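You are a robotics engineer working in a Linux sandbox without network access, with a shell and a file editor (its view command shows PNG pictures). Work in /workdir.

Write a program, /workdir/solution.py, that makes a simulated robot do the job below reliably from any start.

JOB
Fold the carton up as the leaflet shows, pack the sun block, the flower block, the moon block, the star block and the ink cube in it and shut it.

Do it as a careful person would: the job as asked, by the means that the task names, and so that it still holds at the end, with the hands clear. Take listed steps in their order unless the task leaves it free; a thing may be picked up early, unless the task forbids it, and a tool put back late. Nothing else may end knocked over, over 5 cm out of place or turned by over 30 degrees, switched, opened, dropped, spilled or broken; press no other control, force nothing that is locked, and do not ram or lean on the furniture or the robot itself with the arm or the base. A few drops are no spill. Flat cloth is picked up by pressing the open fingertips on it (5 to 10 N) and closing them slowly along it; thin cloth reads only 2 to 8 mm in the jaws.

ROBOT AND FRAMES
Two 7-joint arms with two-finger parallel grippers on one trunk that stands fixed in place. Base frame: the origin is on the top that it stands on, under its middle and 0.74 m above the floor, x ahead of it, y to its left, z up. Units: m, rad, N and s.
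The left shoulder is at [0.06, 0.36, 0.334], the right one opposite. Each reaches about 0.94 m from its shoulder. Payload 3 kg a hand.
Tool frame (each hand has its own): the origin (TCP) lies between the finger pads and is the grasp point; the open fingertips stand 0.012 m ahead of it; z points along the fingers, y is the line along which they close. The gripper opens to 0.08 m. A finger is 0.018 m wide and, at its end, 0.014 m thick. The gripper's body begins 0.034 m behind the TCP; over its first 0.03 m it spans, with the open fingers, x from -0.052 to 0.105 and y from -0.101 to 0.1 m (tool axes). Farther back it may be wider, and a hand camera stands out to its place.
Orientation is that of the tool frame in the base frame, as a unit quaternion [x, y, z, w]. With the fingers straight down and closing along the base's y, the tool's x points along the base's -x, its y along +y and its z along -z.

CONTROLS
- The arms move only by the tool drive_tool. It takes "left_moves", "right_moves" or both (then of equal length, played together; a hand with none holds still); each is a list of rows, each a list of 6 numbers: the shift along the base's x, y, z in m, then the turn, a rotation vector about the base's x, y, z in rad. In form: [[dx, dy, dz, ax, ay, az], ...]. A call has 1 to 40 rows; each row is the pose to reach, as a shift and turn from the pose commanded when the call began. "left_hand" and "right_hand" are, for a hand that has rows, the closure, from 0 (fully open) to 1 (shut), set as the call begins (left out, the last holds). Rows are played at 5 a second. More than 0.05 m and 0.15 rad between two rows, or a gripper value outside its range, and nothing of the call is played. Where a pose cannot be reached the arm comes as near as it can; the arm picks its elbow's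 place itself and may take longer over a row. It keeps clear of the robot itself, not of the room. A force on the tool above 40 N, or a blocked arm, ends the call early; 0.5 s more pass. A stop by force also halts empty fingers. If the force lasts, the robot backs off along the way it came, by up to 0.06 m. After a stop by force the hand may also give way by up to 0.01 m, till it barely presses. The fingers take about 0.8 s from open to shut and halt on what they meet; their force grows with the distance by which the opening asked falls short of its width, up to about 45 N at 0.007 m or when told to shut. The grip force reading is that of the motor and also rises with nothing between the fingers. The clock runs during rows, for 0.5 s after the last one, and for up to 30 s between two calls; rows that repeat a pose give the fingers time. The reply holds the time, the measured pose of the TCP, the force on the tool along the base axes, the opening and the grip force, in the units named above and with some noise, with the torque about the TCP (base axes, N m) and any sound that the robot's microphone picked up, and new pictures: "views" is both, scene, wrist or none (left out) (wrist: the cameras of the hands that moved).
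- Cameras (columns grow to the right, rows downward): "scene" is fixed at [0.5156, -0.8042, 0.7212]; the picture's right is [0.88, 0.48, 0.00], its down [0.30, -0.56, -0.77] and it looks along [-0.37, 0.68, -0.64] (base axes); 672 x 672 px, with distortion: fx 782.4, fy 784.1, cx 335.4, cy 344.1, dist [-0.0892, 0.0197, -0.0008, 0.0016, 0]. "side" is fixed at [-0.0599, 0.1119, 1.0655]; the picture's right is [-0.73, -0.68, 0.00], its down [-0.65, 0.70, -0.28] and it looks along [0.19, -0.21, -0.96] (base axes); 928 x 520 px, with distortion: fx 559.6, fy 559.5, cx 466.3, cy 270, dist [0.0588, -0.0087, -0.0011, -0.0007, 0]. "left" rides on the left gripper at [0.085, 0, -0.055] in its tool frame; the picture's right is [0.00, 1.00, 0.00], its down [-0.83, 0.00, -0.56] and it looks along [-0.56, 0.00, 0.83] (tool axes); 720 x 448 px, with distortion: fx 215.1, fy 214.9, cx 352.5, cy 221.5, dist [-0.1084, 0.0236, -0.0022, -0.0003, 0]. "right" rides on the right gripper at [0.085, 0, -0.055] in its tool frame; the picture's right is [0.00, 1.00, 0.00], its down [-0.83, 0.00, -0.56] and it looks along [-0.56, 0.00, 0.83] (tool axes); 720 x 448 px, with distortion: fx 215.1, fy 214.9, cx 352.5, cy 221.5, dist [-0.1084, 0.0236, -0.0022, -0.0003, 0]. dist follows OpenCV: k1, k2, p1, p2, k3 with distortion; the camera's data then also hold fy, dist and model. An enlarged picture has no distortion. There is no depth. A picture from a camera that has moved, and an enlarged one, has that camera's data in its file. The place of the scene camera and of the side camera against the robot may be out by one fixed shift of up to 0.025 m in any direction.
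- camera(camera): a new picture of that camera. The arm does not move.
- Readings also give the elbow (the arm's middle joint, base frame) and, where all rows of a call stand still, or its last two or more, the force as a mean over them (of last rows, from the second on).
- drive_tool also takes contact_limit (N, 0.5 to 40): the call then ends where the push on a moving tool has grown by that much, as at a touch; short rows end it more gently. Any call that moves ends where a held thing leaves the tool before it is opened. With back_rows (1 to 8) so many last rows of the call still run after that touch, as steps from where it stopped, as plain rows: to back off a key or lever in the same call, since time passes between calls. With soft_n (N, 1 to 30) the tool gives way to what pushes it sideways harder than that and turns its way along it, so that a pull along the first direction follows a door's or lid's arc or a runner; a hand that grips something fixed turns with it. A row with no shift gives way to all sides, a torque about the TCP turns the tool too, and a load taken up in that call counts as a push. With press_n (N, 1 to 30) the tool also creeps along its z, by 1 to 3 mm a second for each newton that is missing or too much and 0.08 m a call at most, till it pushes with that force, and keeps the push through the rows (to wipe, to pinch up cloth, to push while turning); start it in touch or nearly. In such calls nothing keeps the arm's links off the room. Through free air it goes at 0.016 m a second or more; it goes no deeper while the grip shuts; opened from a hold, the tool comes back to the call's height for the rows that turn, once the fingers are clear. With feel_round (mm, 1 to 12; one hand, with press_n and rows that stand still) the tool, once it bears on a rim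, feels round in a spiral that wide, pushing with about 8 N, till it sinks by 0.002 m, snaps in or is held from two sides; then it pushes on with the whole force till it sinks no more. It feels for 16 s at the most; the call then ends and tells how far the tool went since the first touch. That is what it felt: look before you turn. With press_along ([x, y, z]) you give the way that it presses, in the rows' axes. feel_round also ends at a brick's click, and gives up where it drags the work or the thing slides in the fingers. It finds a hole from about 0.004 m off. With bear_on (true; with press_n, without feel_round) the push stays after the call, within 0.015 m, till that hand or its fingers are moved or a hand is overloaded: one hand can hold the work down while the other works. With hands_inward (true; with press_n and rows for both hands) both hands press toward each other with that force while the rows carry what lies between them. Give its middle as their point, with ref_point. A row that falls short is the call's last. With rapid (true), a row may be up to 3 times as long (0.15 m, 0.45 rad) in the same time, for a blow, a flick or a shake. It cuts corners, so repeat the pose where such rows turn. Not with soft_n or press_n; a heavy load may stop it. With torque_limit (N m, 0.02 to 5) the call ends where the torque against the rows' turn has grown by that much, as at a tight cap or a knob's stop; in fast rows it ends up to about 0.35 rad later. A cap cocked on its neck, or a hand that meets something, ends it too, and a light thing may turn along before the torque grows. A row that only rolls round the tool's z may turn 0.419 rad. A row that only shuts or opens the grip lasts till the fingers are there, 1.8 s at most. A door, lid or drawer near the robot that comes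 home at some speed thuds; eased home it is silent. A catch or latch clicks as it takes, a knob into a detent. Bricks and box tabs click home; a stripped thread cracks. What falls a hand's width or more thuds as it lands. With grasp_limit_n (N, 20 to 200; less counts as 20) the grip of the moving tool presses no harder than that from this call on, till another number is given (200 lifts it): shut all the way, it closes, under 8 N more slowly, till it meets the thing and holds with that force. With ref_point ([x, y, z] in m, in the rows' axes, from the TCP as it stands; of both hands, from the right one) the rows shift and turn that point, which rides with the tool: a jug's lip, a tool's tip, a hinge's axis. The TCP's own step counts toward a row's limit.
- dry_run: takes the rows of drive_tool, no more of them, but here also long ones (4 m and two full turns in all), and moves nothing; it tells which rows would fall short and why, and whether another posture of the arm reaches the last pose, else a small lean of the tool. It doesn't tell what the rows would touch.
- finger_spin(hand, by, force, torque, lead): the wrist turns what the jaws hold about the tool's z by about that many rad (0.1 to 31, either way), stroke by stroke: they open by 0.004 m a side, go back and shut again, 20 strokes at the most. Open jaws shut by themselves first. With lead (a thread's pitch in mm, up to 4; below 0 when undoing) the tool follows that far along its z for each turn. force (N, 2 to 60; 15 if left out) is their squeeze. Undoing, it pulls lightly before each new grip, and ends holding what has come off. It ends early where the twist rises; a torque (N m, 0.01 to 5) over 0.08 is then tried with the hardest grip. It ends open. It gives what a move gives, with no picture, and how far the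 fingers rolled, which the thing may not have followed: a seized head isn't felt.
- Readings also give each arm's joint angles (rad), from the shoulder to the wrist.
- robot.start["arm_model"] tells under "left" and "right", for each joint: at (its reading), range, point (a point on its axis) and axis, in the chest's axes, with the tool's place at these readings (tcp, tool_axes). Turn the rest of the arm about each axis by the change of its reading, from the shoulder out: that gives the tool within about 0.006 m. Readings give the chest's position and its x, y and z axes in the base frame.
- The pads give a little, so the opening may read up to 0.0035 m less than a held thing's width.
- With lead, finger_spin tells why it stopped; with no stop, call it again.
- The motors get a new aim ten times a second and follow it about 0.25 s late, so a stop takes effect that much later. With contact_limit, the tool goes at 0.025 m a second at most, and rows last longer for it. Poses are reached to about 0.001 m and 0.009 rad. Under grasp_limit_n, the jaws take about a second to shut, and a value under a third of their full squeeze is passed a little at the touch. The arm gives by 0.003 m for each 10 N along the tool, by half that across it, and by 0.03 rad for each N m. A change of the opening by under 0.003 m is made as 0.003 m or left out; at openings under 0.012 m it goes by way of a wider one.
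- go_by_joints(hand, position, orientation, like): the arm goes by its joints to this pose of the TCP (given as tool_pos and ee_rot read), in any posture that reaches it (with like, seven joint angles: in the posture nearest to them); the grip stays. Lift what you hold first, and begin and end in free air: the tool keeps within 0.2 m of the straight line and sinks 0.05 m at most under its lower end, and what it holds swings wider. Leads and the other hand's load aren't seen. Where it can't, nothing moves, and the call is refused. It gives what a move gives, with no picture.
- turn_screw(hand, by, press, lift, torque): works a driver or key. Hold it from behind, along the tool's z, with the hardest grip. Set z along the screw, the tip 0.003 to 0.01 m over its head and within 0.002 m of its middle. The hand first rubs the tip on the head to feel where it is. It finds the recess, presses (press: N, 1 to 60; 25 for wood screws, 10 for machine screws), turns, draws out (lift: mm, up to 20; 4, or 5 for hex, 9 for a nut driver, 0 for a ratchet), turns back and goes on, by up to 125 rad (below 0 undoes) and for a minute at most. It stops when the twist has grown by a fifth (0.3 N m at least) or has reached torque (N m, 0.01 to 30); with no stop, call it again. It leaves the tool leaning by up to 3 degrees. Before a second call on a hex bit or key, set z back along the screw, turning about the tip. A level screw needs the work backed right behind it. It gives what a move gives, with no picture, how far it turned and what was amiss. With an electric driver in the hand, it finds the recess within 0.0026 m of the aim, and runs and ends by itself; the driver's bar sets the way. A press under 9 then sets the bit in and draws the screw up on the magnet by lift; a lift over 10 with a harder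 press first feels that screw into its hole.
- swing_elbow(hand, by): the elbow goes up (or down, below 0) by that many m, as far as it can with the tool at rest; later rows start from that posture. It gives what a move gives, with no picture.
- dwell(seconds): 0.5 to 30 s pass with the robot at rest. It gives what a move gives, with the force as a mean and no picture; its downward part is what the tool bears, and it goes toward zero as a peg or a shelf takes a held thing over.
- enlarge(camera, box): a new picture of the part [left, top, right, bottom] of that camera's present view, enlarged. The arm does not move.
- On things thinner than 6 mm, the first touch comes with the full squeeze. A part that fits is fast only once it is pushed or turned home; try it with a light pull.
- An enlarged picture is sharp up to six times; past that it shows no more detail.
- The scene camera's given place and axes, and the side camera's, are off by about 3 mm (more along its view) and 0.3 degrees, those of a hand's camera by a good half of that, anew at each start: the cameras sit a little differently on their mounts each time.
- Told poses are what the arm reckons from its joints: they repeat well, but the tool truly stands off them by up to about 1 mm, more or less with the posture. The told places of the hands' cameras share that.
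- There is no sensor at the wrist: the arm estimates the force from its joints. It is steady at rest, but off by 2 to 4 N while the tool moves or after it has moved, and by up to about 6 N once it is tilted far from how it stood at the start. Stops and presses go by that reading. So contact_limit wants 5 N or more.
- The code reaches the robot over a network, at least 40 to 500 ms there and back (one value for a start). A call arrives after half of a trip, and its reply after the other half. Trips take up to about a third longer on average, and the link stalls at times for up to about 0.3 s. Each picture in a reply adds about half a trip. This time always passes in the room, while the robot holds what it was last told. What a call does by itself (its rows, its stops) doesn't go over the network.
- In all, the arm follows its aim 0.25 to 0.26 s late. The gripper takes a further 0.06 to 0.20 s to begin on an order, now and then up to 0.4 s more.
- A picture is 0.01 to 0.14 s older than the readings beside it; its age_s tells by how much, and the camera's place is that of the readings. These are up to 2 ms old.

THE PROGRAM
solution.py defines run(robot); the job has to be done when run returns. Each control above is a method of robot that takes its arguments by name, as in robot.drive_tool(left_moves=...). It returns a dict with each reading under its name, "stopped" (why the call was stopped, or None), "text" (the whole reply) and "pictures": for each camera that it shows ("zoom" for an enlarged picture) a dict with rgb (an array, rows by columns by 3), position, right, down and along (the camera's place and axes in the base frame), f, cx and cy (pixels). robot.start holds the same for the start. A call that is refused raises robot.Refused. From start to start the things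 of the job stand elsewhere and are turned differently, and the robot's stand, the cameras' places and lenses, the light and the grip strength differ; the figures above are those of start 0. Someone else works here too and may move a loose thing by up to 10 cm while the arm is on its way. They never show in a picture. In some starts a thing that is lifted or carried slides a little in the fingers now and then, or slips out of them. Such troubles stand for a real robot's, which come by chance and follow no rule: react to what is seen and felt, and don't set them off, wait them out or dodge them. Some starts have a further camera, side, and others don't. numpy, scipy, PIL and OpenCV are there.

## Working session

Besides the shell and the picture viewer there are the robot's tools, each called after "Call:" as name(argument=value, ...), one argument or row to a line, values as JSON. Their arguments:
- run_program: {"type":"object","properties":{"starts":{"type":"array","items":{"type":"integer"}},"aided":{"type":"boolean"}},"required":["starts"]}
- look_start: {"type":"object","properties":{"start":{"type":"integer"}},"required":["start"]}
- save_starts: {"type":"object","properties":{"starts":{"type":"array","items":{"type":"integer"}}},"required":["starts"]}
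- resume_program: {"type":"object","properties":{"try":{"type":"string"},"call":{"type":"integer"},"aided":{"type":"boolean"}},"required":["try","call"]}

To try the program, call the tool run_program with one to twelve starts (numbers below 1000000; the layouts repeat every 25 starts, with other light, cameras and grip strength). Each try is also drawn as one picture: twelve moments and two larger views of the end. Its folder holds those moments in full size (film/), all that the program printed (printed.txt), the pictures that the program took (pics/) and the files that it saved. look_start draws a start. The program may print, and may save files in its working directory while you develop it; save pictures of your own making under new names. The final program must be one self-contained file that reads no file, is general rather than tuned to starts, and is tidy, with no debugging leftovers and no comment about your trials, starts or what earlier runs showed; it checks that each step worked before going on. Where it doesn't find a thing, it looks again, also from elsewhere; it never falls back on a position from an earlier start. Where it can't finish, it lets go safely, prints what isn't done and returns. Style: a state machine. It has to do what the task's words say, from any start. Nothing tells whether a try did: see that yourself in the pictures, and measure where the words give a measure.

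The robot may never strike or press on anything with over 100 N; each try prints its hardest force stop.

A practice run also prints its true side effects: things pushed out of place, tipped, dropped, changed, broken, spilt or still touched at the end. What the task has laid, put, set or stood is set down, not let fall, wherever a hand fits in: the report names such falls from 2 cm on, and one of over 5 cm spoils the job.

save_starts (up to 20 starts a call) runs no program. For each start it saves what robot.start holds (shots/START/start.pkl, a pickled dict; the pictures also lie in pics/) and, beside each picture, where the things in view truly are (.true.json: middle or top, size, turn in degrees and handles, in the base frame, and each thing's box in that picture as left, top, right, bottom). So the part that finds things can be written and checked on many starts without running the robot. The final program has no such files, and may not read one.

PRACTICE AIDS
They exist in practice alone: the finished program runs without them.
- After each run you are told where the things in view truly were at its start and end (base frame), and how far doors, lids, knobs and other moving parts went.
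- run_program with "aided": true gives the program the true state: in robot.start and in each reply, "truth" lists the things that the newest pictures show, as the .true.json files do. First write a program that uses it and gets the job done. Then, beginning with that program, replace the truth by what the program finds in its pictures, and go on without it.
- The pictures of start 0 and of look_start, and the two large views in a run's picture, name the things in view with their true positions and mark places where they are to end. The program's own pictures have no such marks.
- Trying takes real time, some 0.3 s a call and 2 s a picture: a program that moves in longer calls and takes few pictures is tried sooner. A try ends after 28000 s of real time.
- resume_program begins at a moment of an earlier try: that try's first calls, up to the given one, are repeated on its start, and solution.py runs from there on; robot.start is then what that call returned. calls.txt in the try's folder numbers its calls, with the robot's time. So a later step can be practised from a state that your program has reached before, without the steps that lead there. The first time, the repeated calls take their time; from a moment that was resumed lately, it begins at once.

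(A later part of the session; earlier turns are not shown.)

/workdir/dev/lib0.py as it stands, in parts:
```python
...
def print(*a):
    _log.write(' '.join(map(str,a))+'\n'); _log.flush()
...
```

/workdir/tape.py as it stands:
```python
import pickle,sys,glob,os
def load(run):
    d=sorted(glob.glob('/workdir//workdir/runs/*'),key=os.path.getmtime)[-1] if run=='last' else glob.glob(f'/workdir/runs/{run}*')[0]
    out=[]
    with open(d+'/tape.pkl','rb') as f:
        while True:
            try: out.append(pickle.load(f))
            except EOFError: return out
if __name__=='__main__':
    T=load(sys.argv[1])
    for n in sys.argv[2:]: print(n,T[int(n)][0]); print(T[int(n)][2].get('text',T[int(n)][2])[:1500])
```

View /workdir/start0/pics/000_scene.png

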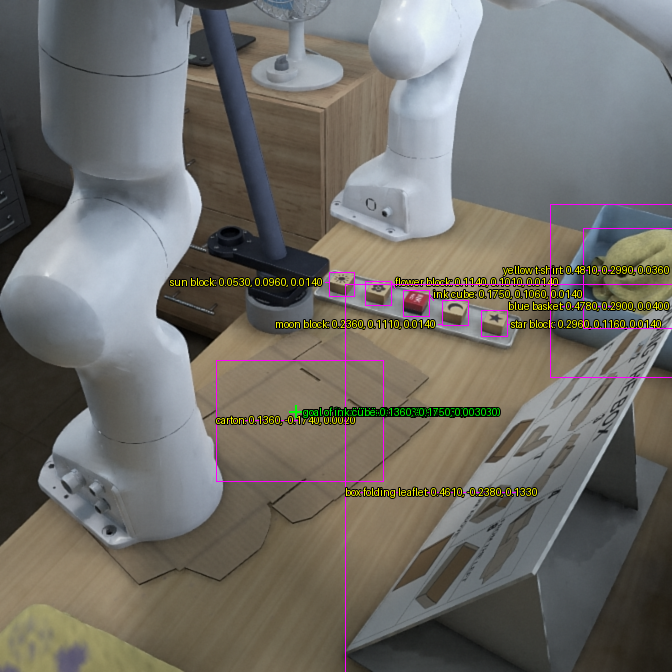

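```bash
cd /workdir; python3 - <<'E'
from tape import load
import cv2,numpy as np
T=load('056')
L=[(i,e[0],e[1].get('camera')) for i,e in enumerate(T) if e[2].get('pictures')]
print(len(T),L)
E
```

```text
325 [(0, 'start', None), (13, 'enlarge', 'right'), (17, 'enlarge', 'right'), (20, 'enlarge', 'right'), (23, 'enlarge', 'right'), (25, 'enlarge', 'right'), (31, 'drive_tool', None), (37, 'enlarge', 'right'), (46, 'enlarge', 'left'), (48, 'enlarge', 'left'), (50, 'enlarge', 'left'), (52, 'enlarge', 'left'), (55, 'enlarge', 'left'), (57, 'enlarge', 'left'), (61, 'enlarge', 'left'), (63, 'enlarge', 'left'), (65, 'enlarge', 'left'), (67, 'enlarge', 'left'), (70, 'enlarge', 'left'), (72, 'enlarge', 'left'), (80, 'enlarge', 'right'), (83, 'enlarge', 'right'), (87, 'enlarge', 'right'), (90, 'enlarge', 'right'), (92, 'enlarge', 'right'), (98, 'enlarge', 'left'), (100, 'enlarge', 'left'), (102, 'enlarge', 'left'), (104, 'enlarge', 'left'), (108, 'enlarge', 'left'), (111, 'enlarge', 'left'), (114, 'enlarge', 'left'), (116, 'enlarge', 'left'), (118, 'enlarge', 'left'), (120, 'enlarge', 'left'), (122, 'enlarge', 'left'), (125, 'enlarge', 'left'), (127, 'enlarge', 'left'), (129, 'enlarge', 'left'), (131, 'enlarge', 'left'), (133, 'enlarge', 'left'), (137, 'enlarge', 'left'), (139, 'enlarge', 'left'), (141, 'enlarge', 'left'), (143, 'enlarge', 'left'), (145, 'enlarge', 'left'), (148, 'enlarge', 'left'), (152, 'enlarge', 'left'), (154, 'enlarge', 'left'), (156, 'enlarge', 'left'), (158, 'enlarge', 'left'), (175, 'enlarge', 'left'), (183, 'enlarge', 'left'), (186, 'enlarge', 'left'), (188, 'enlarge', 'left'), (190, 'enlarge', 'left'), (193, 'enlarge', 'left'), (195, 'enlarge', 'right'), (197, 'enlarge', 'right'), (201, 'enlarge', 'right'), (203, 'enlarge', 'left'), (205, 'enlarge', 'left'),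 (208, 'enlarge', 'left'), (210, 'enlarge', 'left'), (211, 'enlarge', 'right'), (212, 'camera', 'scene'), (221, 'enlarge', 'right'), (223, 'camera', 'scene'), (225, 'enlarge', 'right'), (229, 'camera', 'scene'), (231, 'camera', 'scene'), (232, 'camera', 'right'), (235, 'enlarge', 'right'), (237, 'camera', 'scene'), (238, 'enlarge', 'right'), (240, 'camera', 'scene'), (241, 'enlarge', 'right'), (243, 'camera', 'scene'), (244, 'enlarge', 'right'), (249, 'camera', 'scene'), (250, 'enlarge', 'right'), (267, 'camera', 'right'), (275, 'enlarge', 'right'), (277, 'enlarge', 'right'), (278, 'camera', 'scene'), (280, 'enlarge', 'right'), (282, 'enlarge', 'right'), (283, 'camera', 'scene'), (285, 'enlarge', 'right'), (286, 'camera', 'scene'), (288, 'enlarge', 'right'), (290, 'enlarge', 'right'), (291, 'camera', 'scene'), (294, 'enlarge', 'left'), (296, 'enlarge', 'left'), (298, 'enlarge', 'left'), (300, 'enlarge', 'left'), (301, 'camera', 'scene'), (303, 'enlarge', 'left'), (305, 'enlarge', 'left'), (307, 'enlarge', 'left'), (309, 'enlarge', 'left'), (311, 'enlarge', 'left'), (313, 'enlarge', 'left'), (315, 'enlarge', 'left'), (317, 'enlarge', 'left'), (318, 'camera', 'scene'), (321, 'enlarge', 'right'), (322, 'camera', 'scene'), (324, 'enlarge', 'right')]
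```

```bash
cd /workdir; python3 - <<'E'
from tape import load
import cv2,numpy as np
T=load('056')
ims=[]
for i,k in ((31,'right'),(158,'zoom'),(211,'zoom'),(250,'zoom'),(267,'right'),(324,'zoom')):
    c=T[i][2]['pictures'][k]; im=cv2.imdecode(np.frombuffer(c['rgb'],'u1'),1)[...,::-1]; print(i,im.shape,{a:b for a,b in c.items() if a!='rgb'})
    ims.append(cv2.resize(im,(720,448)))
cv2.imwrite('v/m.png',np.vstack([np.hstack(ims[i:i+2]) for i in (0,2,4)]))
print(T[324][2]['text'])
E
cat runs/056*/printed.txt | tail -20
```

```text
31 (448, 720, 3) {'position': array([0.1906, 0.0441, 0.1544]), 'right': array([-1.e+00,  7.e-04, -6.e-04]), 'down': array([2.000e-04, 8.279e-01, 5.609e-01]), 'along': array([ 0.001 ,  0.5609, -0.8279]), 'f': 215.1, 'cx': 352.5, 'cy': 221.5, 'fy': 214.9, 'dist': array([-0.1084,  0.0236, -0.0022, -0.0003,  0.    ]), 'model': 'radial', 'age_s': 0.034}
158 (450, 720, 3) {'position': array([ 0.1803, -0.0022,  0.1378]), 'right': array([ 0.0011,  1.    , -0.0019]), 'down': array([8.267e-01, 2.000e-04, 5.625e-01]), 'along': array([ 0.5625, -0.0023, -0.8267]), 'f': 226.4, 'cx': 350.8, 'cy': 217.0, 'age_s': 0.044}
211 (450, 720, 3) {'position': array([ 0.29  , -0.1458,  0.1598]), 'right': array([4.e-04, 1.e+00, 2.e-04]), 'down': array([ 9.123e-01, -4.000e-04,  4.093e-01]), 'along': array([ 0.4093,  0.    , -0.9123]), 'f': 226.4, 'cx': 350.8, 'cy': 217.0, 'age_s': 0.047}
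250 (450, 720, 3) {'position': array([ 0.2723, -0.2464,  0.2285]), 'right': array([-0.2501,  0.9329, -0.2591]), 'down': array([0.7602, 0.3549, 0.5441]), 'along': array([ 0.5996, -0.061 , -0.798 ]), 'f': 226.4, 'cx': 350.8, 'cy': 217.0, 'age_s': 0.027}
267 (448, 720, 3) {'position': array([ 0.2771, -0.1437,  0.1535]), 'right': array([-0.9659, -0.259 , -0.0032]), 'down': array([-0.2162,  0.7997,  0.5602]), 'along': array([-0.1425,  0.5417, -0.8283]), 'f': 215.1, 'cx': 352.5, 'cy': 221.5, 'fy': 214.9, 'dist': array([-0.1084,  0.0236, -0.0022, -0.0003,  0.    ]), 'model': 'radial', 'age_s': 0.044}
324 (450, 720, 3) {'position': array([ 0.3571, -0.2374,  0.2681]), 'right': array([-0.9659, -0.2587, -0.0038]), 'down': array([-0.2158,  0.7976,  0.5632]), 'along': array([-0.1426,  0.5448, -0.8264]), 'f': 226.4, 'cx': 350.8, 'cy': 217.0, 'age_s': 0.016}
1.05 times; it has an f, cx and cy of its own
```

View /workdir/v/m.png

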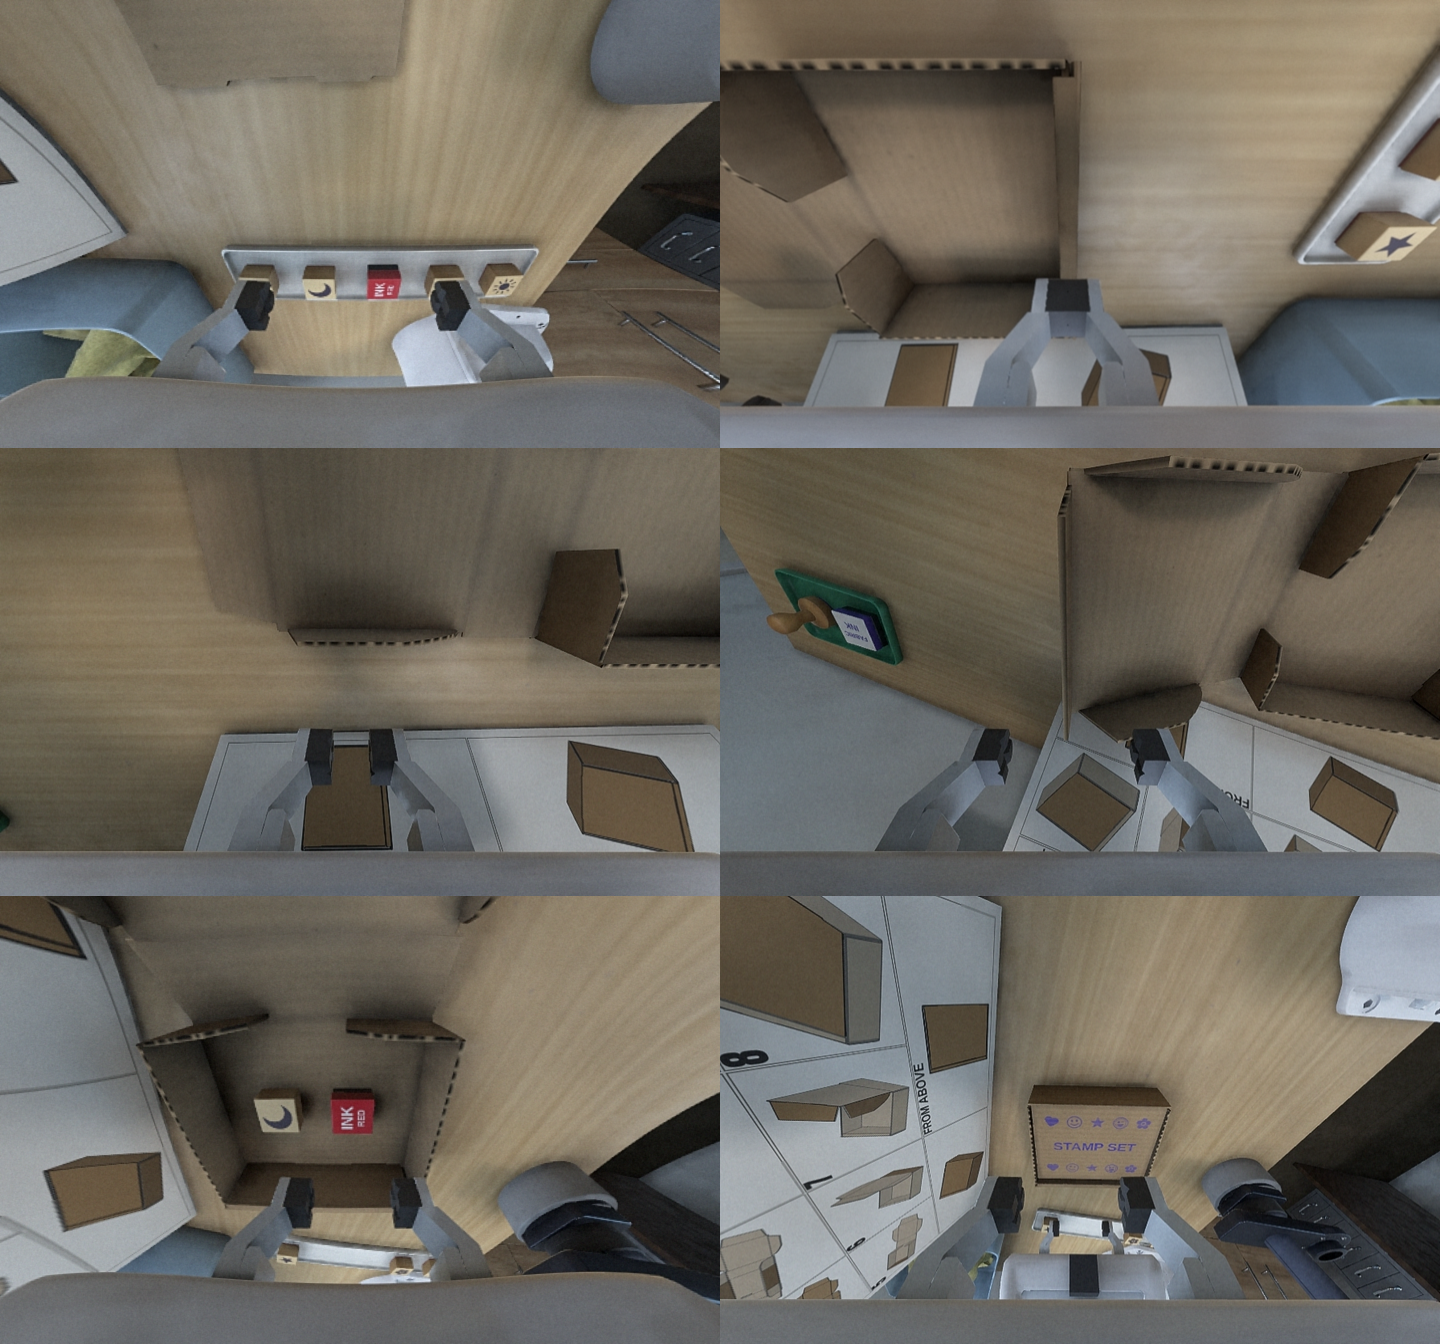

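```bash
cd /workdir; python3 - <<'E'
import json,glob,pickle,numpy as np
for s in range(25):
    T={}
    for f in glob.glob(f'shots/{s}/pics/*.true.json'):
        for t in json.load(open(f))['things']: T[t['name']]=t
    d=pickle.load(open(f'shots/{s}/start.pkl','rb'))
    def f(n):
        t=T.get(n)
        return '-' if not t else f"({t['centre'][0]*1000:.0f},{t['centre'][1]*1000:.0f},{t.get('yaw',0):.0f})"
    oth=[f"{n[:10]}{f(n)}{[round(x*1000) for x in T[n].get('size',[])][:2]}" for n in T if not n.startswith('carton') and 'block' not in n and n not in('ink cube','order tray','box folding leaflet') and 'centre' in T[n] and ('size' in T[n])]
    print(s,'C',f('carton'),'T',f('order tray'),'L',f('box folding leaflet'),' '.join(oth).replace(', ',','),'| H',np.round(np.array(d['left_tool_pos'])*1000).astype(int).tolist(),np.round(np.array(d['right_tool_pos'])*1000).astype(int).tolist())
E
```

```text
0 C (136,-174,165) T - L (461,-238,-96) blue baske(478,290,-90)[290,220] | H [562, 346, 290] [628, -149, 297]
1 C (144,151,-4) T - L - desk fan(650,-775,180)[268,220] | H [557, 54, 338] [445, -514, 342]
2 C (129,-153,-179) T - L (473,-155,-84) blue baske(478,290,-90)[290,220] | H [548, 389, 241] [580, -76, 280]
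3 C (146,-139,166) T - L (452,-194,-101) blue baske(478,290,-90)[290,220] | H [586, 314, 316] [605, -115, 295]
4 C (123,-158,151) T - L (423,-196,-90) blue baske(478,290,-90)[290,220] | H [550, 289, 321] [547, -222, 308]
5 C (183,-108,-146) T - L (510,-51,-89) blue baske(478,340,-90)[290,220] | H [482, 404, 336] [529, -43, 328]
6 C (137,-119,174) T - L (421,-248,-88) blue baske(478,290,-90)[290,220] | H [625, 293, 335] [648, -197, 252]
7 C (107,-188,162) T - L (401,-256,-91) blue baske(478,290,-90)[290,220] | H [519, 426, 234] [593, -184, 329]
8 C (130,-146,172) T - L (400,-226,-95) blue baske(478,340,-90)[290,220] | H [486, 392, 285] [643, -168, 241]
9 C (191,-113,148) T - L (497,-111,-99) blue baske(478,340,-90)[290,220] | H [509, 438, 295] [628, -41, 336]
10 C (162,-109,-173) T - L (496,-122,-83) blue baske(478,340,-90)[290,220] | H [438, 360, 332] [606, -89, 287]
11 C (138,-196,-176) T - L (445,-177,-81) blue baske(478,290,-90)[290,220] | H [527, 290, 276] [587, -165, 284]
12 C (190,-155,172) T - L (500,-56,-84) blue baske(478,340,-90)[290,220] | H [493, 346, 316] [679, -40, 244]
13 C (116,-143,170) T - L (414,-175,-91) blue baske(478,290,-90)[290,220] | H [513, 434, 267] [622, -74, 274]
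14 C (207,-119,167) T - L (519,-86,-91) blue baske(478,340,-90)[290,220] | H [531, 412, 245] [598, -130, 292]
15 C (161,-119,-171) T - L (524,-63,-91) blue baske(478,340,-90)[290,220] | H [499, 395, 341] [598, 11, 233]
16 C (134,-138,-179) T - L (423,-174,-96) blue baske(478,340,-90)[290,220] | H [439, 469, 342] [486, 6, 291]
17 C (150,-178,169) T - L (453,-193,-78) blue baske(478,290,-90)[290,220] | H [530, 170, 296] [509, -256, 334]
18 C (158,-137,147) T - L (419,-222,-96) blue baske(478,340,-90)[290,220] | H [556, 423, 304] [598, -54, 278]
19 C (179,-134,173) T - L (514,-87,-89) blue baske(478,340,-90)[290,220] | H [519, 427, 326] [559, -40, 320]
20 C (244,-93,-165) T (162,153,-5) L (515,-46,-88) blue baske(478,340,-90)[290,220] | H [366, 409, 301] [618, 41, 279]
21 C (152,-149,166) T - L (432,-184,-102) blue baske(478,340,-90)[290,220] | H [481, 296, 306] [681, -136, 250]
22 C (179,-177,-152) T - L (482,-206,-79) blue baske(478,290,-90)[290,220] fabric ink(506,-622,-84)[53,53] | H [624, 252, 244] [606, -283, 277]
23 C (167,-91,160) T - L (462,-50,-87) blue baske(478,340,-90)[290,220] | H [504, 459, 332] [405, -69, 234]
24 C (169,130,15) T - L -  | H [580, 24, 240] [448, -369, 298]
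```

```bash
cd /workdir; python3 - <<'E'
import cv2,numpy as np
f=['shots/20/pics/000_right.png','shots/7/pics/000_right.png','shots/23/pics/000_right.png','shots/1/pics/000_left.png']
ims=[cv2.imread(x) for x in f]
cv2.imwrite('v/m.png',np.vstack([np.hstack(ims[i:i+2]) for i in (0,2)]))
E
grep -n STOP runs/056*/log.txt | cut -c1-200; grep -n carton runs/056*/log.txt | cut -c1-220 | sed -n '1,200p' | awk 'NR==5||NR==6||NR==12||NR==18||NR==20||NR==23||NR==34||NR==44||NR==48||NR==62||NR==65||NR==71'
```

```text
258:[w 28] #138 t=288.9 STOP stopped in row 3 (left hand): the held thing left the tool; the commanded pose is now the measured one
54:   carton [0.241, -0.135, 0.002] -180.0 0 {'ls': 81.5, 'lfe': -1.0, 'lbe': -1.0, 'rs': 80.1, 'rbe': -1.2, 'rfe': -1.2}
77:   carton [0.274, -0.02, 0.002] -180.0 0 {'ls': 89.6, 'lfe': -1.0, 'lbe': -1.0, 'rs': 79.8}
109:   carton [0.275, -0.019, 0.002] -180.0 0 {'ls': 77.3, 'lfe': 86.6, 'lbe': -1.0}
131:   carton [0.275, -0.019, 0.002] -180.0 0 {'lbe': -0.9, 'rs': 70.7, 'rfe': 89.7}
149:   carton [0.275, -0.02, 0.002] -180.0 0 {'ls': 77.5, 'lfe': 86.6, 'lbe': 83.2, 'rfe': 89.7}
162:   carton [0.276, -0.02, 0.002] -180.0 0 {'lfe': 86.5, 'rs': 80.6, 'rbe': 90.1, 'rfe': 89.6}
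231:   carton [0.261, -0.03, 0.002] -180.0 0 {'ls': 90.0, 'lfe': 92.8, 'lbe': 83.1, 'rs': 90.5, 'rbe': 89.8, 'rfe': 95.2, 'fw': 90.6, 'wt': 93.7, 'iw': 11.5}
269:   carton [0.265, -0.071, 0.002] -180.0 1 {'ls': 88.6, 'lfe': 89.6, 'lbe': 82.3, 'rs': 88.6, 'rfe': 89.6, 'bw': -0.8, 'fw': 89.7, 'wt': 77.3, 'iw': 103.1}
288:   carton [0.265, -0.07, 0.002] -180.0 0 {'ls': 88.9, 'lfe': 90.8, 'lbe': 82.3, 'rs': 88.9, 'rfe': 90.8, 'fw': 90.5, 'wt': 83.6, 'iw': 95.5}
394:   carton [0.256, 0.057, 0.002] 180.0 0 {'ls': 89.0, 'lbe': 82.2, 'rbe': 89.0, 'rlw': 91.6, 'llw': 94.7}
417:   carton [0.256, -0.041, 0.003] -175.0 1 {'ls': 89.9, 'lfe': 89.6, 'lbe': 85.0, 'rs': 88.9, 'rfe': 89.6, 'bw': 31.6, 'fw': 89.4, 'wt': 84.0, 'iw': 95.1}
447:   carton [0.281, -0.047, 0.002] -165.0 0 {'ls': 89.8, 'lbe': 84.9, 'rbe': 88.9, 'bw': 32.4, 'rlw': 91.5, 'llw': 94.6, 'lf': 68.7}
```

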